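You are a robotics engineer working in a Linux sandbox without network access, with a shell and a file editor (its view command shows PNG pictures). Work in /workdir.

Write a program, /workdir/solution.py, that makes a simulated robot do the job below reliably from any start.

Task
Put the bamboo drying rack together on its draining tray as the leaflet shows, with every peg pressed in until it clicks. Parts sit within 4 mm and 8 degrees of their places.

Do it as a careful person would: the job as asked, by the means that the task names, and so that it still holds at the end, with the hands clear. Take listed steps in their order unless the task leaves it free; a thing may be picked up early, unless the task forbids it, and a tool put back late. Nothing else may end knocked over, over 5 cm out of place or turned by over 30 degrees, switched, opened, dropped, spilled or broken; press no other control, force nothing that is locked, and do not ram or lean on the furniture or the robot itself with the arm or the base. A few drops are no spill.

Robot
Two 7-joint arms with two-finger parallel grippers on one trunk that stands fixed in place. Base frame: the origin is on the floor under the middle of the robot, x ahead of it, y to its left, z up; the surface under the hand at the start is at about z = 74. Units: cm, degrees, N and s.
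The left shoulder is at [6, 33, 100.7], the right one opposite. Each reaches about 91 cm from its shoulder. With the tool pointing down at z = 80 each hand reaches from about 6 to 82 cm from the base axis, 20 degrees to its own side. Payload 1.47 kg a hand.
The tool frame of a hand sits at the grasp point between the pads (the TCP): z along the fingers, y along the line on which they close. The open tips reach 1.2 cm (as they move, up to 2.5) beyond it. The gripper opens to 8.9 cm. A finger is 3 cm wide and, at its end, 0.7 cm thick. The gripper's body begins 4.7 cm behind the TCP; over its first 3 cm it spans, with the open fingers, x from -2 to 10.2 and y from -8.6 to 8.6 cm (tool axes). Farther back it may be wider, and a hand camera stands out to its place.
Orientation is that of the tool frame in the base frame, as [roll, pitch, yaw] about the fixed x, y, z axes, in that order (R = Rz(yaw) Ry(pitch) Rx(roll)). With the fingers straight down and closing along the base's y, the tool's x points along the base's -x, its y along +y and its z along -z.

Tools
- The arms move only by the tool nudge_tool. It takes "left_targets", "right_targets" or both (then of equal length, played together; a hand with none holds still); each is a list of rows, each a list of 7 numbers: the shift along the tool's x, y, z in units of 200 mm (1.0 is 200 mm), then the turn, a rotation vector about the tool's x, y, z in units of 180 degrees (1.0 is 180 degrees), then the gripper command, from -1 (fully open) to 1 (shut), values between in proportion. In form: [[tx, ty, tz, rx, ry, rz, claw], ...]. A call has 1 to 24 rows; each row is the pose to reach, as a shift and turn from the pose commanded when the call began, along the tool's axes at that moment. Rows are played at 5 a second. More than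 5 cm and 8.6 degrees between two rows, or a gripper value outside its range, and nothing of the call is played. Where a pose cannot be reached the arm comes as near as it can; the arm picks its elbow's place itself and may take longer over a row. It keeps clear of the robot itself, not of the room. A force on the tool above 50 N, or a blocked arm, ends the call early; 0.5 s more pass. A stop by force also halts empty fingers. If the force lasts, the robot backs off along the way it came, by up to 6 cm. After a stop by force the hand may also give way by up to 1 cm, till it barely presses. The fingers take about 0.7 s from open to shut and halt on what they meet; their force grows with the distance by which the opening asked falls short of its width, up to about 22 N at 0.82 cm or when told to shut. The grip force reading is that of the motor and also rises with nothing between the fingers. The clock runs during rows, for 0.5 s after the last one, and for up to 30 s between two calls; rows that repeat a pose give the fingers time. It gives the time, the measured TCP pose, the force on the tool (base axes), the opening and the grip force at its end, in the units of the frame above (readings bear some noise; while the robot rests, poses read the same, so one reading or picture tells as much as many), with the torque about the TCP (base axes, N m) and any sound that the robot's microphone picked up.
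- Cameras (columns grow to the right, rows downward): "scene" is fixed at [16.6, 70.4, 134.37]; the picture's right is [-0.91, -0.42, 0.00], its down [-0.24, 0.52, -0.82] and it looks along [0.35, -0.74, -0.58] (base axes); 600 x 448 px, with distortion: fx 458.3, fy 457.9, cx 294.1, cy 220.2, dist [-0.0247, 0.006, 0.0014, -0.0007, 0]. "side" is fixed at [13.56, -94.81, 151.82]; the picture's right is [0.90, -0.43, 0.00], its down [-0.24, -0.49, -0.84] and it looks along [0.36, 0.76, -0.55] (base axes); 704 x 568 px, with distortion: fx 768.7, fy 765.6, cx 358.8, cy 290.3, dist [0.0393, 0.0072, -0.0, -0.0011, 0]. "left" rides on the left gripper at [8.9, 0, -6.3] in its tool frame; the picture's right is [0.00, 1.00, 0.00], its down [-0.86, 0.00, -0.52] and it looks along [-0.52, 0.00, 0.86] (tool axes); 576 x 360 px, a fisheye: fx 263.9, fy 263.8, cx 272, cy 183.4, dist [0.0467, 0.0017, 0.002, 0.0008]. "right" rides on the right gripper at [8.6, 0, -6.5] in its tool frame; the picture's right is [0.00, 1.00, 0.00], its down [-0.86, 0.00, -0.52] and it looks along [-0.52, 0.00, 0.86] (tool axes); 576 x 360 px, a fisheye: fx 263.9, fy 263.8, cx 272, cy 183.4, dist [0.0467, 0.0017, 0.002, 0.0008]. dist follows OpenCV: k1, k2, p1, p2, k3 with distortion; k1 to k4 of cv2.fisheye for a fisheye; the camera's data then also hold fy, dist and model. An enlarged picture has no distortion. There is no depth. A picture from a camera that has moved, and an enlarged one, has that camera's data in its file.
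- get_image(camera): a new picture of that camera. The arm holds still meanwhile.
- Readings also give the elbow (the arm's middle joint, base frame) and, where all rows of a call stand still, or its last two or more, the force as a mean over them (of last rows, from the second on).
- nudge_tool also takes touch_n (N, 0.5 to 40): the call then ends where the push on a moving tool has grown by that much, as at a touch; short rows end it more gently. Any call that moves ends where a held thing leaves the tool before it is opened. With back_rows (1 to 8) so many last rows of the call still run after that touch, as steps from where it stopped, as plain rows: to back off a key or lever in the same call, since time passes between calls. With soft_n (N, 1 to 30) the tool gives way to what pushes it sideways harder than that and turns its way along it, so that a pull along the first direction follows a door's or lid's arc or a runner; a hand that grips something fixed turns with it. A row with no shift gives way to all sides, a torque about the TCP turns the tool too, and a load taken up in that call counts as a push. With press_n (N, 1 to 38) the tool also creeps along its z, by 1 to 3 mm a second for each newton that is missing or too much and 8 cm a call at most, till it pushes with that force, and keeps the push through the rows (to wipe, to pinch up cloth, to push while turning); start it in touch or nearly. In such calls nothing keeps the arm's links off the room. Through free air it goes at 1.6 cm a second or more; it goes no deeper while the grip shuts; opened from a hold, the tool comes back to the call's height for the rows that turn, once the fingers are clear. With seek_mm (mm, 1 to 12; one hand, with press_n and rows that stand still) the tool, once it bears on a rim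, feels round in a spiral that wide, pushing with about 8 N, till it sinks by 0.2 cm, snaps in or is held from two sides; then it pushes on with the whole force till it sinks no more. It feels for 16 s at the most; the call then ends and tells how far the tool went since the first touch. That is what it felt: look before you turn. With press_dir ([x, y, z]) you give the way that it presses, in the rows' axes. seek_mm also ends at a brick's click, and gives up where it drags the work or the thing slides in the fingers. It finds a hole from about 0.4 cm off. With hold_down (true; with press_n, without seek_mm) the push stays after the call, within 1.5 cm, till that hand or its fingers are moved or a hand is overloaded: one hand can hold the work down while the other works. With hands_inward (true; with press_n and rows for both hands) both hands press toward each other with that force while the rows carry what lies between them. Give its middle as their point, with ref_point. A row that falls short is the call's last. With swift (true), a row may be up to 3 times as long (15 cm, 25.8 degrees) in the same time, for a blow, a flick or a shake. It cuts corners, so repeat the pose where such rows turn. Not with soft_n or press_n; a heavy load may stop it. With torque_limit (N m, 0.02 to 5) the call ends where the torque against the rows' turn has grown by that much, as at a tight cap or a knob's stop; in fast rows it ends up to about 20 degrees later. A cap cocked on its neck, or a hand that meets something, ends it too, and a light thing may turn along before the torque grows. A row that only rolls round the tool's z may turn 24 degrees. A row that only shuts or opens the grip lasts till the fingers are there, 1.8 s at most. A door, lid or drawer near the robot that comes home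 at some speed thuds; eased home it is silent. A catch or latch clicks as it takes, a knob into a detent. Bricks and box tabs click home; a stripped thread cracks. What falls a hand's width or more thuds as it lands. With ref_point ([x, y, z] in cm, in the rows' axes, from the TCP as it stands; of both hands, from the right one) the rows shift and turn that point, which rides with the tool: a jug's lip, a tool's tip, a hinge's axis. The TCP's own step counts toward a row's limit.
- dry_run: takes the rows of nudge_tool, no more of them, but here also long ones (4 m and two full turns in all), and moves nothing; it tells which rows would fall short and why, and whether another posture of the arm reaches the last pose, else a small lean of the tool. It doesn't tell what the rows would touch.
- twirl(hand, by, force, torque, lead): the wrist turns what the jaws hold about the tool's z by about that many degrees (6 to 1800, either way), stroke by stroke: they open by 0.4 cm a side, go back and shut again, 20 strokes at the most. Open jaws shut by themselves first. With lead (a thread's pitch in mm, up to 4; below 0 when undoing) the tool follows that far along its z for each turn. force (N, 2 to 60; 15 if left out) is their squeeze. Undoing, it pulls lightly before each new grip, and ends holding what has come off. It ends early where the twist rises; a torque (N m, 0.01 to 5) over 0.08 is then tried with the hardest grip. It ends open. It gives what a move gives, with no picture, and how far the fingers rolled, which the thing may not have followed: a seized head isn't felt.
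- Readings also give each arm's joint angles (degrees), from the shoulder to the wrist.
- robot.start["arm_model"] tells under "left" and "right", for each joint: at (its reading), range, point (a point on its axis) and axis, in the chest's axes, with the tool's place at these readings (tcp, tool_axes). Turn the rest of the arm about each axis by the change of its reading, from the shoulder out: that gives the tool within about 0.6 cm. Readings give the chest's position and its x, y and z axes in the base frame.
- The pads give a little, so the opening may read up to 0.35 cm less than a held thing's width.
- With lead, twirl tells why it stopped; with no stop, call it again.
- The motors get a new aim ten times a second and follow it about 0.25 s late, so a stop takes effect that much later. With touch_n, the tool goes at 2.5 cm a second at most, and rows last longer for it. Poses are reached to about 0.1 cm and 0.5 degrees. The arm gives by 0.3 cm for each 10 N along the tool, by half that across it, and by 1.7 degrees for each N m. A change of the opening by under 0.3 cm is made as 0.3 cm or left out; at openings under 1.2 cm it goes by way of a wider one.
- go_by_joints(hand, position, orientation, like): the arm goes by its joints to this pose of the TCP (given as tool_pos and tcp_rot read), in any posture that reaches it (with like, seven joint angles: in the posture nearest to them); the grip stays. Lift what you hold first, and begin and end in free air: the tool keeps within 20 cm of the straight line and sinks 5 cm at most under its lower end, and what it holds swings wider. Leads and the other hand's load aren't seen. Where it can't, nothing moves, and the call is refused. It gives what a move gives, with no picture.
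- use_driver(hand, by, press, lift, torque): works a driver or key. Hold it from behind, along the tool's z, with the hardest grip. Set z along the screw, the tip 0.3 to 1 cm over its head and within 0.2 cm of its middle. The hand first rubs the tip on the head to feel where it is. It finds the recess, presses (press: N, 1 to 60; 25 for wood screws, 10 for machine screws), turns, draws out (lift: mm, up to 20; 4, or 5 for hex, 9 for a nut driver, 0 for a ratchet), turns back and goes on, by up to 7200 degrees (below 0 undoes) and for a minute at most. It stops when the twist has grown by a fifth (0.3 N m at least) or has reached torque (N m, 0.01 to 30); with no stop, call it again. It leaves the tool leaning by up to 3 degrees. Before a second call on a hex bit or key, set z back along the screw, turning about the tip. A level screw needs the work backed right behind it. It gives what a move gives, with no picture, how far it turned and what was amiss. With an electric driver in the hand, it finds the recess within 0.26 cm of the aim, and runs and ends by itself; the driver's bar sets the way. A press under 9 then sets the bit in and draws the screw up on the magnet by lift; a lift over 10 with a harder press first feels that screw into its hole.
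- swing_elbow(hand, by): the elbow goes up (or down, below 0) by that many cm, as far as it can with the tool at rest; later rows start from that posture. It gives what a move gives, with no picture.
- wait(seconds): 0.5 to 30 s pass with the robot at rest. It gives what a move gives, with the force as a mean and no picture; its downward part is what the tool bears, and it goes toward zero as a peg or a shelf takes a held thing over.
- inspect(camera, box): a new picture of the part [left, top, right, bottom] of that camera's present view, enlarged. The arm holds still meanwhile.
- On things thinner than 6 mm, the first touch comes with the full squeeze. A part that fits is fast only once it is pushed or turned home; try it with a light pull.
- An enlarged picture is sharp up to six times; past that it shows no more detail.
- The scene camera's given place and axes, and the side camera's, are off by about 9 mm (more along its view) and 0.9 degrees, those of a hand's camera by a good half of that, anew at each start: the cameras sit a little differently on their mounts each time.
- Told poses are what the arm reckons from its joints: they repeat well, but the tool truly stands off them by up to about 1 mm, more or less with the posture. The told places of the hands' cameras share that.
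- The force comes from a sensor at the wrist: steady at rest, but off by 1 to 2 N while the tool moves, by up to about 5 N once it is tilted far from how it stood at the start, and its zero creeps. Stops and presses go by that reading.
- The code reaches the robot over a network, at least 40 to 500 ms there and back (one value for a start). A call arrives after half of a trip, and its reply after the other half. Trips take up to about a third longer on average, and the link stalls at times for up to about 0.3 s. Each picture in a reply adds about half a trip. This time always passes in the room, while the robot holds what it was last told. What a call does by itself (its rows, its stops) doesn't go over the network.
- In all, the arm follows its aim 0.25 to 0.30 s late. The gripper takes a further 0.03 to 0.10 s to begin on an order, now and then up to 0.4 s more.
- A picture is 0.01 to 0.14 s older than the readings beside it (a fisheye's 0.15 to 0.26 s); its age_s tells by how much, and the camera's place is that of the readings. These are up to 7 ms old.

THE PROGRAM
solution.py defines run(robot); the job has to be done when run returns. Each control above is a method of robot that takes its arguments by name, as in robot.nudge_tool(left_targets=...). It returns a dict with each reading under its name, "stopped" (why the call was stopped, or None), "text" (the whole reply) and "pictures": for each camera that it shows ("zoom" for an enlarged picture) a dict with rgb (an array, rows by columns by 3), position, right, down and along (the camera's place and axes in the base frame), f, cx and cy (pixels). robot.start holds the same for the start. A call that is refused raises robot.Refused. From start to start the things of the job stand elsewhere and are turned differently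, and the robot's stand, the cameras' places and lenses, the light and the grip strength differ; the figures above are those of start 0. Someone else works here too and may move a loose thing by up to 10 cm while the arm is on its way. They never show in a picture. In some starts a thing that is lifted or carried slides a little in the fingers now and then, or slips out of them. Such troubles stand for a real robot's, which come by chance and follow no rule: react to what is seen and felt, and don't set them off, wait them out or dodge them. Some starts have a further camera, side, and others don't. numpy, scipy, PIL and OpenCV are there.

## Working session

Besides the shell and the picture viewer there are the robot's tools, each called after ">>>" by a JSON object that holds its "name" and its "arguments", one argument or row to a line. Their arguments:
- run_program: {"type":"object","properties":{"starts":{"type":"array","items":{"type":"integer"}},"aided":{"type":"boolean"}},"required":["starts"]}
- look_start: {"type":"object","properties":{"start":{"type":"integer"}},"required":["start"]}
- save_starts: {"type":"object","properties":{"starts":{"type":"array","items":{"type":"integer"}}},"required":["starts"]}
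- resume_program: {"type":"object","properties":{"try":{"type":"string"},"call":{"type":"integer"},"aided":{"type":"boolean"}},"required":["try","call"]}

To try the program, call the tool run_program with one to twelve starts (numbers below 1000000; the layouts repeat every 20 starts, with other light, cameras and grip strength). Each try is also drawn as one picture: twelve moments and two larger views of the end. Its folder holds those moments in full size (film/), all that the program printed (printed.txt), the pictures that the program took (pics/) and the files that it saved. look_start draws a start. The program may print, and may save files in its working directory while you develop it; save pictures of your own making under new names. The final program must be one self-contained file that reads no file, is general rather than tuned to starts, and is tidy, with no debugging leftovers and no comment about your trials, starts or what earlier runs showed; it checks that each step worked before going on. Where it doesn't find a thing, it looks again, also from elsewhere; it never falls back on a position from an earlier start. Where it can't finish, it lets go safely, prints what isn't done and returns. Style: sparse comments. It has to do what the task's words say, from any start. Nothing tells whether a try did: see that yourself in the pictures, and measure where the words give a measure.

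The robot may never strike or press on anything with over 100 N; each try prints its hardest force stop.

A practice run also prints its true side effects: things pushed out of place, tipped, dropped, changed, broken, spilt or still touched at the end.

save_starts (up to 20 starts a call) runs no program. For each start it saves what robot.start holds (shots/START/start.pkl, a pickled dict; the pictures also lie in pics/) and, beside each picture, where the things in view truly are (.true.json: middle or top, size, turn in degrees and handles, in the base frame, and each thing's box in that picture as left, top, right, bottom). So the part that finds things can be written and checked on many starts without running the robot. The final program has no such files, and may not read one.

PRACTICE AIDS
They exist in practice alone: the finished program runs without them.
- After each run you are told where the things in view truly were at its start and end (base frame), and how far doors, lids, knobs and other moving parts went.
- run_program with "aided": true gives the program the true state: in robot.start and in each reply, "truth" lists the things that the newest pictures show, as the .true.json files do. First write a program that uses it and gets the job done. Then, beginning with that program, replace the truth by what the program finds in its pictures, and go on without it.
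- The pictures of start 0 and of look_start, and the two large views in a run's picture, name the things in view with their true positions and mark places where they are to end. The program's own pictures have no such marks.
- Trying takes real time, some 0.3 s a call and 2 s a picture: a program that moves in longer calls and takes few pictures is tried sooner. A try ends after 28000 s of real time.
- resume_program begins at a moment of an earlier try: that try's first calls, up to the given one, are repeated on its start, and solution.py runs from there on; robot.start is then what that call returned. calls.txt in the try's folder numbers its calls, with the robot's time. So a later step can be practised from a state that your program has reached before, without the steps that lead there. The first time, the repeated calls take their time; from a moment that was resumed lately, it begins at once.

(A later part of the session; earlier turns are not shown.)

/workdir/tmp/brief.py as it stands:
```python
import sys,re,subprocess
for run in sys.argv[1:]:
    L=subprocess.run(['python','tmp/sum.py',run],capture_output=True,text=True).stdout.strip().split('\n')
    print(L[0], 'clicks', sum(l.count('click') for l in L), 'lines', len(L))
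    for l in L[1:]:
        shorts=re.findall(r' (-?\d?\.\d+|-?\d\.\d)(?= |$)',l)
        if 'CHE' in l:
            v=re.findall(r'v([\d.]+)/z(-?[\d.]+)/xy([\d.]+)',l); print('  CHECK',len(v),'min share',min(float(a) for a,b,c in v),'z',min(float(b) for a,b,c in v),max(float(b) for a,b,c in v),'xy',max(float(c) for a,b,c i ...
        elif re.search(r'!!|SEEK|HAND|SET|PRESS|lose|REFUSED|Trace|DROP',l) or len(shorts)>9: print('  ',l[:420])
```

```bash
cd /workdir; cat dev/z_debug.py; cat tmp/o1.txt tmp/o2.txt; cat tmp/t45.py; cat tmp/t30.py
```

```text
# ======== development logging (not part of the final program)
import pickle, time, traceback
_LOG = []; _LOOKS = []; _JOB = [None]; _TRUTH = [None]; _EVENTS = []
def _r(v, n=2): return np.round(np.asarray(v, float), n).tolist()
def _e(T): return _r(np.r_[T[:3, 3], rotvec_of(T)])
def say(*a): _LOG.append(' '.join(map(str, a)))
class _Robot:
    def __init__(self, robot): self.r = robot; self.start = robot.start; self.Refused = robot.Refused; self.n = 0
    def __getattr__(self, name):
        f = getattr(self.r, name)
        def call(**kw):
            try: reply = f(**kw)
            except self.Refused as e: say('REFUSED', name, e); raise
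            self.n += 1
            side = 'left' if 'left_targets' in kw or kw.get('hand') == 'left' else 'right'
            if name == 'get_image':
                _TRUTH[0] = reply.get('truth')
                if reply.get('heard'): say('  HEARD', reply['heard'])
            else:
                o = {k: v for k, v in kw.items() if not k.endswith('targets') and k not in ('press_dir', 'like', 'position', 'orientation')}
                keep = [l for l in reply['text'].split('\n') if not l.startswith(('left_', 'right_', 'time', 'chest', 'truth')) and 'joints allow' not in l]
                say(f"  #{self.n} t{reply['time']:.0f} {side[0]} {len(kw.get(side+'_targets', []))}r {o or ''} p{reply[side+'_tool_pos']} F{reply[side+'_ft_force']} w{reply[side+'_width']} g{reply[side+'_grip_force']:.0f} J{_r(reply[side+'_joint angles'],0)}", ' | '.join(keep)[:300])
            return reply
        return call
_NAMES = {RAIL: 'notched rail', SLAT: 'drilled slat', SHELF: 'cup shelf', CUP: 'chopstick cup', PEG: 'bamboo peg'}
def _true(thing):
    T = _TRUTH[0]
    if not T: return ''
    T = T['things'] if isinstance(T, dict) else T
    c = [t for t in T if t.get('name') == _NAMES.get(thing.shape) and 'centre' in t]
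    if not c: return ''
    t = min(c, key=lambda t: np.linalg.norm(np.array(t['centre']) - thing.place))
    return f"TRUE-est{_r(np.array(t['centre']) - thing.place)} tilt{t.get('tilt')}"
_look = Arm.look
def _look2(self):
    v = _look(self); s = _JOB[0].scene
    _LOOKS.append(dict(side=self.side, pic=dict(v.lens), tool=v.tool, width=self.width, error=self.camera.error.copy(), gains=self.camera.gains, n=self.robot.n, truth=_TRUTH[0],
                       things=[(t.shape.name, t.pose.copy(), t in s.seated) for t in s.things if t is not None and t.shape.name != 'hand']))
    say(f'  #{self.robot.n} look {len(_LOOKS)-1}', 'miss', _r(self.pose[:3, 3] - self.aim[:3, 3]))
    return v
Arm.look = _look2
def _note(self, kind, *a):
    if kind in ('observe', 'held'):
        old, new, share, extra = a[:4]
        axes = extra if kind == 'held' else np.eye(3)
        say(f'   {kind} {old.shape.name} at {_r(new.place)} d{_r(np.r_[(new.place-old.place)@axes, rotvec_of(new.pose@inv(old.pose))@axes])} s{share:.2f}' + (f'/{extra}' if kind == 'observe' else ''), *a[4:], _true(new))
    else: say('  ', kind, *[_e(x) if isinstance(x, np.ndarray) and x.shape == (4, 4) else _r(x) if isinstance(x, (float, np.floating, np.ndarray)) else x for x in a])
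Scene.note = _note
def _wrap(name, before=None, after=None):
    f = getattr(Job, name)
    def g(self, *a, **k):
        if before: say(before(self, *a, **k))
        try: out = f(self, *a, **k)
        except Trouble as t:
            if not hasattr(t, 'said'): t.said = 1; say(f'TROUBLE in {name}: {t}'); _EVENTS.append(f'#{self.robot.n} {_SLOT[0]}: {str(t)[4:]}')
            raise
        if after: say(after(self, out))
        return out
    setattr(Job, name, g)
_SLOT = ['']
def _plan(thing, h):
    return f" plan {h.arm.side} {thing.shape.name} {_r(thing.place,1)} face{h.grasp.face} c{h.cost:.1f} tips{_r(apply(h.grasp.tool,(0,0,2.4)),1)} (%.1f %d ln%d) o{h.opening:.1f}" % (*h.arm.reach(h.tool), angle_between(h.tool[:3, 2], -UP))
def _fill(j, s): _SLOT[0] = s.name; return f'== {s.name}'
_wrap('fill', _fill)
_wrap('check_rack', lambda j: '== CHECK'); _wrap('take', lambda j, t, h: _plan(t, h)); _wrap('place'); _wrap('travel'); _wrap('choose'); _wrap('pick'); _wrap('hand_over', lambda j, *a: ' HANDOVER'); _wrap('set_down', lambda j, *a: ' SET DOWN'); _wrap('press_top', lambda j, *a: ' PRESS TOP')
_wrap('seek', lambda j, s, t: f' SEEK {s.name} {_r(t,1)}')
_wrap('survey', None, lambda j, o: 'SURVEY ' + '; '.join(f'{t.shape.name} {_r(t.place[:2])} {yaw_of(t.pose):.0f}' for t in j.scene.things) + ' cams ' + str([(_e(a.camera.error), _r(a.camera.gains)) for a in j.arms]))
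_init = Job.__init__
def _init2(self, robot): _JOB[0] = self; _init(self, robot)
Job.__init__ = _init2
_run = run
def run(robot):
    t0 = time.time()
    try: _run(_Robot(robot))
    except Exception: say(traceback.format_exc()); print(traceback.format_exc()[-400:])
    open('log.txt', 'w').write('\n'.join(_LOG) + '\n')
    for l in _LOOKS: l['pic']['rgb'] = cv2.imencode('.png', np.asarray(l['pic']['rgb']))[1]
    pickle.dump(_LOOKS, open('looks.pkl', 'wb'))
    print(f"real {time.time()-t0:.0f}s", len(_EVENTS), "troubles")

303 rail 10 was [([36.17, 3.32, 74.7], '0.85')] now [([36.1, 3.3, 74.7], np.float32(0.86))] 115s
303 rail 16 was [([43.48, -2.13, 74.7], '0.95')] now [([43.5, -2.1, 74.7], np.float32(0.97))] 103s
303 rail 32 was [([44.96, 2.5, 75.66], '0.94')] now [([45.0, 2.5, 75.7], np.float32(0.94))] 97s
303 shelf 61 was [] now [] 75s
303 shelf 65 was [] now [] 85s
300 slat 26 was [] now [([51.0, 19.5, 77.2], np.float32(0.92))] 59s
300 slat 30 was [([50.92, 19.51, 77.16], '0.88')] now [] 54s
302 rail 14 was [] now [([54.6, 6.4, 76.2], np.float32(0.85))] 108s
302 rail 18 was [([54.64, 6.38, 76.27], '0.87')] now [([54.6, 6.4, 76.3], np.float32(0.87))] 100s
302 slat 31 was [([37.12, 33.2, 74.9], '0.87')] now [([37.1, 33.2, 74.9], np.float32(0.87))] 76s
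319 rail 10 was [([42.17, -5.05, 75.6], '0.96')] now [([42.2, -5.0, 75.6], np.float32(0.97))] 8s
319 rail 20 was [([50.3, -3.15, 75.8], '0.98')] now [([50.3, -3.1, 75.8], np.float32(0.99))] 73s
319 rail 26 was [([50.17, -3.16, 75.75], '0.96')] now [([50.2, -3.2, 75.8], np.float32(0.98))] 80s
319 slat 43 was [([43.36, 19.48, 75.0], '0.99')] now [([43.4, 19.5, 75.0], np.float32(0.99))] 5s
319 slat 57 was [([55.0, 14.99, 77.13], '0.94')] now [([55.0, 15.0, 77.1], np.float32(0.94))] 53s
319 shelf 70 was [([70.72, 27.3, 74.8], '1.0')] now [([70.7, 27.3, 74.8], np.float32(1.0))] 4s
316 rail 10 was [([53.23, 6.57, 75.08], '0.97')] now [([53.2, 6.6, 75.0], np.float32(0.76))] 60s
exec(open('/workdir/tmp/t30.py').read())
import re,time,glob,os
def seeks(run):
    out=[]; cur=None
    for l in open(f'runs/{run}/log.txt'):
        m=re.match(r' SEEK (\w+) \[(.*?)\]',l)
        if m: cur=dict(shape=m.group(1),at=[float(x) for x in m.group(2).split(', ')],L=[],found=[]); out.append(cur)
        elif l.startswith((' plan','==','TROUBLE')): cur=None
        m=re.search(r' look (\d+)',l)
        if m and cur: cur['L'].append(int(m.group(1)))
        m=re.match(r'\s+found \w+ \[(.*?)\] (\S+)',l)
        if m and cur: cur['found'].append(([float(x) for x in m.group(1).split(', ')][:3],m.group(2)))
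    return out
SH={s.name:s for s in KIT}
def replay(run,s):
    vs=[scene_of(run,i)[0] for i in s['L']]; S=scene_of(run,s['L'][-1])[1]; shape=SH[s['shape']]; got=[]
    S.note=lambda k,*a: got.append((a[1][:3,3].round(1).tolist(),round(a[2],2))) if k=='found' else None
    t=time.time(); area=around(np.array(s['at']),17); S.find_upright(vs,shape,area)
    if S.lacking(shape): S.find_fallen(vs,shape,area)
    print(run[-3:],s['shape'],s['L'][0],'was',s['found'],'now',got,f'{time.time()-t:.0f}s',flush=True); return vs,S
if __name__=='__main__':
    for run in sys.argv[1:]:
        ss=seeks(run); last=None; n=0
        for s in ss:
            n=n+1 if s['shape']==last and not prev else 0; last=s['shape']; prev=s['found']
            if n<2 and s['shape'] in ('rail','slat','shelf') and len(s['L'])>1: replay(run,s)
        _looks.clear()
exec(open('/workdir/dev/dbg.py').read())
def scene_of(run,i):
    v,ts=look(run,i); S=Scene(); S.tray=ts[0]
    S.obstacles={t.shape:t for t in ts if t.shape in (LEAFLET,BLOCK)}; S.parts=[t for t in ts if t.shape in KIT]
    for t in S.parts:
        if t.placed:
            sl=min((s for s in S.slots if s.shape is t.shape),key=lambda s:np.linalg.norm((S.tray.pose@s.pose)[:3,3]-t.place)); sl.thing=t
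    return v,S
class A: pass
def held(v,S):
    a=A(); a.pose=v.tool
    a.load=min((t for t in S.parts if not t.placed),key=lambda t:distance_to(apply(v.tool,[(0,0,1.5)]),t.pose,t.shape.boxes)); return a
```

```bash
cd /workdir; kill -- -$(cat /tmp/bash_jobs.1000/9916c081d60f/pid); ./build.sh dev/z_debug.py; cp -r dev tmp/dev_v6
```

```text
(no output)
```

>>> {"name": "run_program", "arguments": {
  "starts": [405,407,414,418,402,400,406,410]
}}

```text
start 405: the program ran to its end; ended at 688 s after 299 calls; force stops 0; side effects: none; picture: runs/022_start405/film.png
truly, at the start (base frame, cm): notched rail middle [39.2, 8.3, 75.6], turned -96.0 degrees; notched rail middle [46.0, 7.1, 75.6], turned -95.0 degrees; drilled slat middle [38.9, 32.9, 75.0], turned -10.0 degrees; drilled slat middle [45.8, 35.5, 75.0], turned -1.0 degrees; drilled slat middle [50.9, 34.7, 75.0], turned 8.0 degrees; drilled slat middle [57.5, 34.2, 75.0], turned 11.0 degrees; cup shelf middle [65.0, 32.0, 74.8], turned -2.0 degrees; chopstick cup middle [75.6, -22.5, 79.0], turned 148.0 degrees; bamboo peg middle [40.9, -16.8, 79.1], turned -83.0 degrees; bamboo peg middle [41.4, -21.3, 79.1], turned -83.0 degrees; bamboo peg middle [45.2, -16.3, 79.1], turned -83.0 degrees; bamboo peg middle [45.7, -20.8, 79.1], turned -83.0 degrees; bamboo peg middle [49.6, -15.8, 79.1], turned -83.0 degrees; bamboo peg middle [50.1, -20.3, 79.1], turned -83.0 degrees; bamboo peg middle [54.0, -15.3, 79.1], turned -83.0 degrees; bamboo peg middle [54.5, -19.8, 79.1], turned -83.0 degrees
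truly, at the end (base frame, cm): notched rail middle [66.2, 6.5, 76.0], turned -90.0 degrees; notched rail middle [54.2, 6.5, 76.0], turned -90.0 degrees; drilled slat middle [60.1, 17.1, 77.2], turned -90.0 degrees; drilled slat middle [60.1, 3.9, 77.2], turned -90.0 degrees; drilled slat middle [60.2, 8.3, 77.2], turned 90.0 degrees; drilled slat middle [60.2, 12.7, 77.2], turned 90.0 degrees; cup shelf middle [60.3, -2.3, 77.0], turned -90.0 degrees; chopstick cup middle [60.3, -2.3, 79.4], turned 118.0 degrees; bamboo peg middle [63.1, 3.9, 81.5], turned -66.0 degrees; bamboo peg middle [57.2, 3.8, 81.6], turned -65.0 degrees; bamboo peg middle [57.2, 12.7, 81.5], turned 43.0 degrees; bamboo peg middle [63.2, 8.3, 81.5], turned -6.0 degrees; bamboo peg middle [63.2, 12.7, 81.5], turned -53.0 degrees; bamboo peg middle [57.2, 8.3, 81.5], turned 66.0 degrees; bamboo peg middle [63.1, 17.1, 81.5], turned -53.0 degrees; bamboo peg middle [57.1, 17.1, 81.5], turned 31.0 degrees
The rack is assembled.
real 1157s 0 troubles

start 407: the program ran to its end; ended at 741 s after 307 calls; force stops 0; side effects: none; picture: runs/022_start407/film.png
truly, at the start (base frame, cm): notched rail middle [34.9, 0.6, 75.6], turned -86.0 degrees; notched rail middle [40.0, -0.3, 75.6], turned -88.0 degrees; drilled slat middle [34.7, 25.2, 75.0], turned 4.0 degrees; drilled slat middle [49.0, 27.0, 75.0], turned 0.0 degrees; drilled slat middle [69.6, 8.9, 75.0], turned -164.0 degrees; drilled slat middle [54.6, 27.9, 75.0], turned 2.0 degrees; cup shelf middle [66.3, 31.0, 74.8], turned 101.0 degrees; chopstick cup middle [69.8, -11.1, 79.0], turned 174.0 degrees; bamboo peg middle [40.2, -20.3, 79.1], turned -85.0 degrees; bamboo peg middle [40.6, -24.7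, 79.1], turned -85.0 degrees; bamboo peg middle [44.6, -19.9, 79.1], turned -85.0 degrees; bamboo peg middle [45.0, -24.4, 79.1], turned -85.0 degrees; bamboo peg middle [49.0, -19.5, 79.1], turned -85.0 degrees; bamboo peg middle [49.4, -24.0, 79.1], turned -85.0 degrees; bamboo peg middle [53.4, -19.2, 79.1], turned -85.0 degrees; bamboo peg middle [53.7, -23.6, 79.1], turned -85.0 degrees
truly, at the end (base frame, cm): notched rail middle [61.2, 1.3, 76.0], turned -90.0 degrees; notched rail middle [49.2, 1.3, 76.0], turned -90.0 degrees; drilled slat middle [55.2, 11.9, 77.2], turned 90.0 degrees; drilled slat middle [55.2, 7.5, 77.2], turned 90.0 degrees; drilled slat middle [55.2, -1.3, 77.2], turned -90.0 degrees; drilled slat middle [55.2, 3.1, 77.2], turned 90.0 degrees; cup shelf middle [55.3, -7.5, 77.0], turned 90.0 degrees; chopstick cup middle [55.4, -7.6, 79.4], turned -168.0 degrees; bamboo peg middle [58.2, 7.5, 81.5], turned -31.0 degrees; bamboo peg middle [58.1, -1.3, 81.5], turned -67.0 degrees; bamboo peg middle [52.2, 3.2, 81.6], turned -67.0 degrees; bamboo peg middle [52.2, -1.3, 81.5], turned -67.0 degrees; bamboo peg middle [52.2, 7.5, 81.5], turned -55.0 degrees; bamboo peg middle [58.2, 3.2, 81.5], turned -67.0 degrees; bamboo peg middle [58.2, 11.9, 81.5], turned 17.0 degrees; bamboo peg middle [52.2, 11.9, 81.5], turned 17.0 degrees
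The rack is assembled.
real 1259s 1 troubles

start 414: the program ran to its end; ended at 893 s after 386 calls; force stops 0; side effects: none; picture: runs/022_start414/film.png
truly, at the start (base frame, cm): notched rail middle [35.6, 1.6, 75.6], turned -88.0 degrees; notched rail middle [40.6, 5.8, 75.6], turned -85.0 degrees; drilled slat middle [34.8, 27.9, 75.0], turned 1.0 degrees; drilled slat middle [40.6, 33.9, 75.0], turned 170.0 degrees; drilled slat middle [46.4, 33.7, 75.0], turned -5.0 degrees; drilled slat middle [70.9, 18.1, 75.0], turned 8.0 degrees; cup shelf middle [56.8, 32.5, 74.8], turned -4.0 degrees; chopstick cup middle [71.9, -20.6, 79.0], turned -93.0 degrees; bamboo peg middle [45.5, -19.8, 79.1], turned -88.0 degrees; bamboo peg middle [45.7, -24.3, 79.1], turned -88.0 degrees; bamboo peg middle [49.9, -19.6, 79.1], turned -88.0 degrees; bamboo peg middle [50.0, -24.1, 79.1], turned -88.0 degrees; bamboo peg middle [54.3, -19.4, 79.1], turned -88.0 degrees; bamboo peg middle [54.4, -23.9, 79.1], turned -88.0 degrees; bamboo peg middle [58.7, -19.2, 79.1], turned -88.0 degrees; bamboo peg middle [58.8, -23.7, 79.1], turned -88.0 degrees
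truly, at the end (base frame, cm): notched rail middle [49.2, 6.3, 76.0], turned -90.0 degrees; notched rail middle [61.2, 6.4, 76.0], turned -90.0 degrees; drilled slat middle [55.2, 12.5, 77.2], turned 90.0 degrees; drilled slat middle [55.2, 16.9, 77.2], turned 90.0 degrees; drilled slat middle [55.3, 3.7, 77.2], turned -90.0 degrees; drilled slat middle [55.2, 8.2, 77.2], turned 90.0 degrees; cup shelf middle [55.1, -2.4, 77.0], turned -90.0 degrees; chopstick cup middle [55.0, -2.5, 79.4], turned -75.0 degrees; bamboo peg middle [52.2, 3.7, 81.5], turned -11.0 degrees; bamboo peg middle [58.2, 8.2, 81.5], turned -56.0 degrees; bamboo peg middle [52.2, 8.2, 81.5], turned -52.0 degrees; bamboo peg middle [58.3, 3.7, 81.5], turned -68.0 degrees; bamboo peg middle [58.2, 12.5, 81.5], turned 39.0 degrees; bamboo peg middle [52.2, 12.5, 81.5], turned 51.0 degrees; bamboo peg middle [58.2, 16.9, 81.5], turned 38.0 degrees; bamboo peg middle [52.2, 16.9, 81.5], turned 63.0 degrees
The rack is assembled.
real 1452s 3 troubles

start 418: the program ran to its end; ended at 697 s after 291 calls; force stops 0; side effects: none; picture: runs/022_start418/film.png
truly, at the start (base frame, cm): notched rail middle [49.4, -13.3, 75.6], turned -92.0 degrees; notched rail middle [55.1, -9.9, 75.6], turned -82.0 degrees; drilled slat middle [48.1, 21.4, 75.0], turned -4.0 degrees; drilled slat middle [54.0, 19.7, 75.0], turned 2.0 degrees; drilled slat middle [61.2, 17.7, 75.0], turned -8.0 degrees; drilled slat middle [68.2, 17.8, 75.0], turned 169.0 degrees; cup shelf middle [77.7, 17.2, 74.8], turned 12.0 degrees; chopstick cup middle [76.9, -32.3, 79.0], turned 138.0 degrees; bamboo peg middle [51.9, -30.2, 79.1], turned -90.0 degrees; bamboo peg middle [51.8, -34.7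, 79.1], turned -90.0 degrees; bamboo peg middle [56.3, -30.2, 79.1], turned -90.0 degrees; bamboo peg middle [56.2, -34.7, 79.1], turned -90.0 degrees; bamboo peg middle [60.7, -30.2, 79.1], turned -90.0 degrees; bamboo peg middle [60.6, -34.7, 79.1], turned -90.0 degrees; bamboo peg middle [65.1, -30.3, 79.1], turned -90.0 degrees; bamboo peg middle [65.0, -34.8, 79.1], turned -90.0 degrees
truly, at the end (base frame, cm): notched rail middle [76.2, -8.6, 76.0], turned -90.0 degrees; notched rail middle [64.2, -8.6, 76.0], turned -90.0 degrees; drilled slat middle [70.2, -2.4, 77.2], turned 90.0 degrees; drilled slat middle [70.1, 2.0, 77.2], turned 90.0 degrees; drilled slat middle [70.1, -6.8, 77.2], turned 90.0 degrees; drilled slat middle [70.2, -11.2, 77.2], turned -90.0 degrees; cup shelf middle [70.2, -17.4, 77.0], turned 90.0 degrees; chopstick cup middle [70.3, -17.4, 79.4], turned 96.0 degrees; bamboo peg middle [67.1, 2.1, 81.5], turned -13.0 degrees; bamboo peg middle [67.2, -11.1, 81.5], turned -58.0 degrees; bamboo peg middle [73.2, -11.2, 81.5], turned -13.0 degrees; bamboo peg middle [67.2, -2.3, 81.5], turned -49.0 degrees; bamboo peg middle [73.1, -6.8, 81.5], turned -61.0 degrees; bamboo peg middle [67.1, -6.8, 81.5], turned -72.0 degrees; bamboo peg middle [73.1, 2.0, 81.5], turned -25.0 degrees; bamboo peg middle [73.2, -2.4, 81.5], turned -49.0 degrees
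The rack is assembled.
real 1227s 0 troubles

start 402: the program ran to its end; ended at 735 s after 337 calls; force stops 0; side effects: none; picture: runs/022_start402/film.png
truly, at the start (base frame, cm): notched rail middle [39.2, 6.4, 75.6], turned -81.0 degrees; notched rail middle [45.2, 4.1, 75.6], turned -90.0 degrees; drilled slat middle [39.7, 32.3, 75.0], turned 165.0 degrees; drilled slat middle [47.3, 35.1, 75.0], turned -6.0 degrees; drilled slat middle [52.7, 30.5, 75.0], turned 172.0 degrees; drilled slat middle [57.4, 32.1, 75.0], turned 0.0 degrees; cup shelf middle [69.6, 32.4, 74.8], turned 127.0 degrees; chopstick cup middle [64.8, -19.0, 79.0], turned -107.0 degrees; bamboo peg middle [40.0, -18.2, 79.1], turned -76.0 degrees; bamboo peg middle [41.1, -22.6, 79.1], turned -76.0 degrees; bamboo peg middle [44.3, -17.2, 79.1], turned -76.0 degrees; bamboo peg middle [45.4, -21.5, 79.1], turned -76.0 degrees; bamboo peg middle [48.6, -16.1, 79.1], turned -76.0 degrees; bamboo peg middle [49.6, -20.5, 79.1], turned -76.0 degrees; bamboo peg middle [52.9, -15.1, 79.1], turned -76.0 degrees; bamboo peg middle [53.9, -19.5, 79.1], turned -76.0 degrees
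truly, at the end (base frame, cm): notched rail middle [66.2, 6.3, 76.0], turned -90.0 degrees; notched rail middle [54.2, 6.3, 76.0], turned -90.0 degrees; drilled slat middle [60.1, 16.9, 77.2], turned 90.0 degrees; drilled slat middle [60.2, 8.1, 77.2], turned -90.0 degrees; drilled slat middle [60.1, 12.5, 77.2], turned 90.0 degrees; drilled slat middle [60.1, 3.7, 77.2], turned 90.0 degrees; cup shelf middle [60.2, -2.5, 77.0], turned 90.0 degrees; chopstick cup middle [60.3, -2.5, 79.4], turned -89.0 degrees; bamboo peg middle [57.1, 3.7, 81.5], turned -71.0 degrees; bamboo peg middle [57.2, 8.1, 81.5], turned 72.0 degrees; bamboo peg middle [63.2, 8.1, 81.5], turned -10.0 degrees; bamboo peg middle [63.1, 3.6, 81.5], turned -48.0 degrees; bamboo peg middle [57.1, 16.9, 81.5], turned 13.0 degrees; bamboo peg middle [57.1, 12.5, 81.5], turned 61.0 degrees; bamboo peg middle [63.1, 16.9, 81.5], turned -12.0 degrees; bamboo peg middle [63.1, 12.4, 81.6], turned -47.0 degrees
The rack is assembled.
real 1243s 1 troubles

start 400: the program ran to its end; ended at 832 s after 257 calls; force stops 0; side effects: none; picture: runs/022_start400/film.png
truly, at the start (base frame, cm): notched rail middle [38.6, -1.6, 75.6], turned -85.0 degrees; notched rail middle [45.3, 3.5, 75.6], turned -81.0 degrees; drilled slat middle [40.7, 29.5, 75.0], turned -1.0 degrees; drilled slat middle [46.4, 28.0, 75.0], turned -3.0 degrees; drilled slat middle [52.5, 25.6, 75.0], turned 4.0 degrees; drilled slat middle [57.8, 26.6, 75.0], turned 2.0 degrees; cup shelf middle [69.3, 24.1, 74.8], turned -84.0 degrees; chopstick cup middle [76.6, -10.1, 79.0], turned -35.0 degrees; bamboo peg middle [49.9, -25.7, 79.1], turned -81.0 degrees; bamboo peg middle [50.6, -30.2,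 79.1], turned -81.0 degrees; bamboo peg middle [54.3, -25.0, 79.1], turned -81.0 degrees; bamboo peg middle [55.0, -29.5, 79.1], turned -81.0 degrees; bamboo peg middle [58.6, -24.3, 79.1], turned -81.0 degrees; bamboo peg middle [59.3, -28.7, 79.1], turned -81.0 degrees; bamboo peg middle [62.9, -23.6, 79.1], turned -81.0 degrees; bamboo peg middle [63.7, -28.0, 79.1], turned -81.0 degrees
truly, at the end (base frame, cm): notched rail middle [66.2, 1.3, 76.0], turned -90.0 degrees; notched rail middle [54.2, 1.3, 76.0], turned -90.0 degrees; drilled slat middle [60.3, 11.9, 77.2], turned 90.0 degrees; drilled slat middle [60.2, 7.6, 77.2], turned 90.0 degrees; drilled slat middle [56.2, 25.4, 74.9], turned 9.0 degrees; drilled slat middle [58.3, 26.7, 75.0], turned 6.0 degrees; cup shelf middle [60.2, -7.5, 77.0], turned -90.0 degrees; chopstick cup middle [60.3, -7.4, 79.4], turned -66.0 degrees; bamboo peg middle [57.2, 11.9, 81.5], turned 57.0 degrees; bamboo peg middle [63.2, 7.6, 81.5], turned -3.0 degrees; bamboo peg middle [57.2, 7.5, 81.5], turned -32.0 degrees; bamboo peg middle [55.0, -29.5, 79.1], turned -81.0 degrees; bamboo peg middle [63.2, 11.9, 81.5], turned -51.0 degrees; bamboo peg middle [59.3, -28.7, 79.1], turned -81.0 degrees; bamboo peg middle [62.9, -23.6, 79.1], turned -81.0 degrees; bamboo peg middle [63.7, -28.0, 79.1], turned -81.0 degrees
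Not done: slat 3, slat 4, far peg of slat 3, near peg of slat 3, far peg of slat 4, near peg of slat 4
real 1604s 7 troubles

start 406: the program ran to its end; ended at 764 s after 308 calls; force stops 0; side effects: none; picture: runs/022_start406/film.png
truly, at the start (base frame, cm): notched rail middle [36.0, 14.1, 75.6], turned 92.0 degrees; notched rail middle [43.6, 2.1, 75.6], turned 74.0 degrees; drilled slat middle [40.7, 29.8, 75.0], turned -6.0 degrees; drilled slat middle [46.3, 27.2, 75.0], turned 6.0 degrees; drilled slat middle [52.3, 28.3, 75.0], turned 4.0 degrees; drilled slat middle [58.5, 29.1, 75.0], turned -1.0 degrees; cup shelf middle [68.5, 29.0, 74.8], turned 2.0 degrees; chopstick cup middle [58.9, -22.3, 79.0], turned -78.0 degrees; bamboo peg middle [38.5, -19.6, 79.1], turned -90.0 degrees; bamboo peg middle [38.5, -24.1, 79.1], turned -90.0 degrees; bamboo peg middle [42.9, -19.7, 79.1], turned -90.0 degrees; bamboo peg middle [42.9, -24.2, 79.1], turned -90.0 degrees; bamboo peg middle [47.3, -19.7, 79.1], turned -90.0 degrees; bamboo peg middle [47.3, -24.2, 79.1], turned -90.0 degrees; bamboo peg middle [51.7, -19.7, 79.1], turned -90.0 degrees; bamboo peg middle [51.7, -24.2, 79.1], turned -90.0 degrees
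truly, at the end (base frame, cm): notched rail middle [54.1, 1.3, 76.0], turned -90.0 degrees; notched rail middle [66.1, 1.3, 76.0], turned -90.0 degrees; drilled slat middle [60.2, -1.2, 77.2], turned -90.0 degrees; drilled slat middle [60.0, 11.9, 77.2], turned 90.0 degrees; drilled slat middle [60.1, 7.5, 77.2], turned 90.0 degrees; drilled slat middle [60.0, 3.2, 77.2], turned 90.0 degrees; cup shelf middle [60.2, -7.5, 77.0], turned 90.0 degrees; chopstick cup middle [60.2, -7.4, 79.4], turned -72.0 degrees; bamboo peg middle [57.2, -1.2, 81.5], turned -84.0 degrees; bamboo peg middle [63.2, -1.2, 81.5], turned -72.0 degrees; bamboo peg middle [57.0, 3.2, 81.6], turned -71.0 degrees; bamboo peg middle [63.0, 3.2, 81.5], turned -72.0 degrees; bamboo peg middle [57.1, 7.5, 81.5], turned -71.0 degrees; bamboo peg middle [63.0, 7.5, 81.5], turned -24.0 degrees; bamboo peg middle [63.0, 11.9, 81.5], turned -49.0 degrees; bamboo peg middle [57.0, 11.9, 81.5], turned 61.0 degrees
The rack is assembled.
real 1242s 1 troubles

start 410: the program ran to its end; ended at 749 s after 351 calls; force stops 0; side effects: none; picture: runs/022_start410/film.png
truly, at the start (base frame, cm): notched rail middle [44.8, -3.9, 75.6], turned -87.0 degrees; notched rail middle [52.0, 0.1, 75.6], turned -94.0 degrees; drilled slat middle [43.6, 28.0, 75.0], turned 4.0 degrees; drilled slat middle [52.2, 31.0, 75.0], turned 159.0 degrees; drilled slat middle [61.0, 26.0, 75.0], turned -164.0 degrees; drilled slat middle [78.6, 28.9, 75.0], turned -175.0 degrees; cup shelf middle [69.5, 29.4, 74.8], turned 6.0 degrees; chopstick cup middle [44.8, -28.5, 79.0], turned 51.0 degrees; bamboo peg middle [53.0, -22.0, 79.1], turned -92.0 degrees; bamboo peg middle [52.9, -26.5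, 79.1], turned -92.0 degrees; bamboo peg middle [57.4, -22.2, 79.1], turned -92.0 degrees; bamboo peg middle [57.3, -26.7, 79.1], turned -92.0 degrees; bamboo peg middle [61.8, -22.4, 79.1], turned -92.0 degrees; bamboo peg middle [61.7, -26.9, 79.1], turned -92.0 degrees; bamboo peg middle [66.2, -22.5, 79.1], turned -92.0 degrees; bamboo peg middle [66.1, -27.0, 79.1], turned -92.0 degrees
truly, at the end (base frame, cm): notched rail middle [71.3, 1.3, 76.0], turned -90.0 degrees; notched rail middle [59.3, 1.3, 76.0], turned -90.0 degrees; drilled slat middle [65.3, 3.1, 77.2], turned 90.0 degrees; drilled slat middle [65.3, 7.5, 77.2], turned 90.0 degrees; drilled slat middle [65.3, 11.9, 77.2], turned -90.0 degrees; drilled slat middle [65.4, -1.3, 77.2], turned -90.0 degrees; cup shelf middle [65.4, -7.5, 77.0], turned 90.0 degrees; chopstick cup middle [65.5, -7.6, 79.4], turned 69.0 degrees; bamboo peg middle [68.3, 11.9, 81.5], turned -38.0 degrees; bamboo peg middle [68.4, 7.5, 81.5], turned -26.0 degrees; bamboo peg middle [62.3, 3.1, 81.5], turned -74.0 degrees; bamboo peg middle [68.4, -1.3, 81.6], turned -38.0 degrees; bamboo peg middle [62.3, 11.9, 81.5], turned -62.0 degrees; bamboo peg middle [62.4, -1.3, 81.5], turned -62.0 degrees; bamboo peg middle [62.3, 7.5, 81.5], turned -38.0 degrees; bamboo peg middle [68.3, 3.1, 81.5], turned -62.0 degrees
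The rack is assembled.
real 1283s 2 troubles
```

```bash
cd /workdir; python tmp/brief.py $(cd runs; ls -d 022*) | cut -c1-220; python tmp/pegs.py 022
```

```text
##### 022_start400 clicks 4 lines 19
   #47 sla1 L h.93 lose:slat@L17 !!#54 part slipped out
   #55 sla1 SEEK:slat found:slat[56.23 25.47 74.9 65.39 75.03 75.03] 0.96 L h.87~.99 h1.00 -.01 v0.99/z0.12/xy0.11
   #90 sla3 lose:slat@L29 lose:slat@L29 !!#90part for it can be reached
   #91 sla3 SEEK:slat found:slat[58.31 26.73 75.0 0.0 0.0 96.07] 0.85 found:slat[56.23 25.49 74.9 -72.82 63.45 -63.45] 0.97 lose:slat@L33 lose:slat@L33 !!#100part for it can be reached
   #100 sla3 SEEK:slat found:slat[58.32 26.73 75.0 0.0 0.0 96.06] 0.84 found:slat[56.24 25.49 74.9 -72.82 63.45 -63.45] 0.97 lose:slat@L37 lose:slat@L37 !!#109part for it can be reached
   #109 sla4 SEEK:slat found:slat[58.33 26.72 75.0 0.0 0.0 96.07] 0.85 found:slat[56.25 25.47 74.9 -72.81 63.47 -63.47] 0.97 lose:slat@L41 lose:slat@L41 !!#118part for it can be reached
   #118 sla4 SEEK:slat found:slat[58.33 26.74 75.0 0.0 0.0 96.06] 0.85 found:slat[56.24 25.5 74.9 65.37 75.06 75.06] 0.97 lose:slat@L45 lose:slat@L45 !!#127part for it can be reached
   #127 sla4 SEEK:slat found:slat[58.32 26.72 75.0 0.0 0.0 96.05] 0.86 found:slat[56.23 25.49 74.9 65.39 75.02 75.02] 0.98 lose:slat@L49 lose:slat@L49 !!#136part for it can be reached
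   #136 cupshe SEEK:slat found:slat[58.31 26.73 75.0 0.0 0.0 96.12] 0.85 found:slat[56.23 25.49 74.9 -72.84 63.43 -63.43] 0.97 L h.89~.97 h.78~.61 .04 v1.0/z0.11/xy0.06
  CHECK 10 min share 0.88 z -0.08 0.12 xy 0.09 []
##### 022_start402 clicks 8 lines 19
   #47 sla1 L lose:slat@L17 h1.00 h.95 .8 .0 v0.98/z0.12/xy0.06
   #63 sla2 SEEK:slat found:slat[57.33 31.95 75.0 0.0 0.0 89.9] 0.99 L lose:slat@L24 !!#77 fingers did not close on the part
   #78 sla2 SEEK:slat found:slat[41.25 33.95 75.0 0.0 0.0 86.88] 1.0 L h.96 h.89~.78 -.01 v0.96/z0.15/xy0.11
  CHECK 16 min share 0.71 z -0.19 0.07 xy 0.18 []
##### 022_start405 clicks 8 lines 18
  CHECK 16 min share 0.67 z -0.06 0.1 xy 0.12 []
##### 022_start406 clicks 8 lines 19
   #63 sla2 L lose:slat@L20 !!#68 fingers did not close on the part
   #69 sla2 SEEK:slat found:slat[45.48 29.56 75.0 0.0 0.0 103.79] 0.99 L h.98 h.90 -.0 v0.98/z0.09/xy0.07
  CHECK 16 min share 0.81 z -0.09 0.06 xy 0.13 []
##### 022_start407 clicks 8 lines 19
   #99 cupshe L lose:shelf@L32 !!#102 fingers met something
   #103 cupshe SEEK:shelf found:shelf[72.02 33.26 74.8 0.0 0.0 14.02] 0.95 L h.97 h.92 .04 v0.84/z0.05/xy0.07
  CHECK 16 min share 0.73 z -0.04 0.09 xy 0.18 []
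##### 022_start410 clicks 8 lines 20
   #41 nrai R h.74~.80 h.68~.74 .02 v0.95/z0.28/xy0.13 !!#55 part does not sit right
   #55 nrai R h.71~.74 h.72~.76 .15 .15 .14 v0.92/z0.36/xy0.09 !!#72 part does not sit right
   #291 npegsla4 R h.74 h.07 .92 .97 .98 1.0 .94 .98 1.0 1.0 .99 .91 click(0.87) E[.2,-.04|-.9,-1.4,1.1] -3.04
  CHECK 16 min share 0.46 z 0.0 0.08 xy 0.12 []
##### 022_start414 clicks 8 lines 21
   #46 sla1 L h.98 lose:slat@L17 !!#52 part slipped out
   #53 sla1 SEEK:slat found:slat[71.61 18.11 75.0 0.0 0.0 108.75] 0.95 L h.96 h.85~.95 -.0 v0.94/z0.13/xy0.12
   #171 fpegsla2 R h.80 lose:peg@L49 !!#178 part slipped out
   #179 fpegsla2 SEEK:peg found:peg[52.16 -14.12 74.64 -120.37 -13.77 -120.37] 0.97 R h.79 h.30 .97 .74 click(0.73) E[.16,.07|-.6,-.4,.4] 77.58
   #302 npegsla4 Rface1 h.98 HANDOVER h.95 L h.80 lose:peg@L73 !!#322 part slipped out
   #322 npegsla4 SEEK:peg found:peg[43.1 7.64 74.64 -78.37 -62.92 -78.37] 0.98 Lface1 h.69 HANDOVER h.16 R h.87 h.20 .72 click(0.82) E[.01,.13|-1.1,.5,.9] 89.84
  CHECK 16 min share 0.73 z -0.09 0.09 xy 0.12 []
##### 022_start418 clicks 8 lines 18
  CHECK 16 min share 0.79 z -0.02 0.15 xy 0.14 []
022_start400 r19:-.06,-.05 r9:-.01,.06 r9:.03,.04 r0:-.01,-.08
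022_start402 r19:.07,.02 r9:-.04,.09 r19:-.16,.05 r9:.13,.02 r9:.27,.06 r0:.21,.17 r9:-.07,-.11 r0:.06,.03
022_start405 l9:-.03,-.08 r19:-.11,.10 r19:.03,-.03 r9:-.03,-.04 r9:-.00,-.04 r0:-.07,.09 r9:-.12,-.07 r0:.28,-.12
022_start406 r19:.01,-.06 r9:.04,-.05 r9:-.04,-.05 r0:.24,-.06 r9:.02,-.02 r0:-.06,.02 r0:-.00,-.06 r0:.01,.01
022_start407 r9:-.05,.08 r0:.12,.12 r0:-.09,-.04 r0:-.01,-.04 r0:.01,-.02 r0:.02,.13 r0:-.03,-.09 r0:-.04,-.00
022_start410 r27:-.00,-.11 r19:-.01,-.04 r19:-.04,.04 r9:-.04,-.00 r19:-.04,.01 r9:.00,-.05 r9:-.01,-.01 r0:.20,-.04
022_start414 r19:.17,.05 r9:.17,.08 r9:.16,.07 r0:.02,.25 r9:-.05,-.09 r0:-.02,-.04 r0:.14,-.13 r45:.01,.13
022_start418 r19:-.02,.02 r9:-.02,-.04 r19:.01,-.06 r9:-.06,-.14 r19:.07,-.06 r9:-.09,-.05 r9:-.06,.03 r0:.06,.02
0.0 21 mean [0.05 0.01] sd [0.1 0.1] first 0.57
9.0 24 mean [ 0.   -0.01] sd [0.09 0.06] first 0.79
19.0 13 mean [-0.01 -0.  ] sd [0.08 0.05] first 0.92
27.0 1 mean [ 0.   -0.11] sd [0. 0.] first 1.0
45.0 1 mean [0.01 0.13] sd [0. 0.] first 1.0
[[-0.19  1.    0.11 -0.15  0.1   0.29 -0.22  0.09 -0.31  0.52]
 [ 0.04  0.11  1.    0.02 -0.05  0.14 -0.18  0.18 -0.29  0.11]]
```

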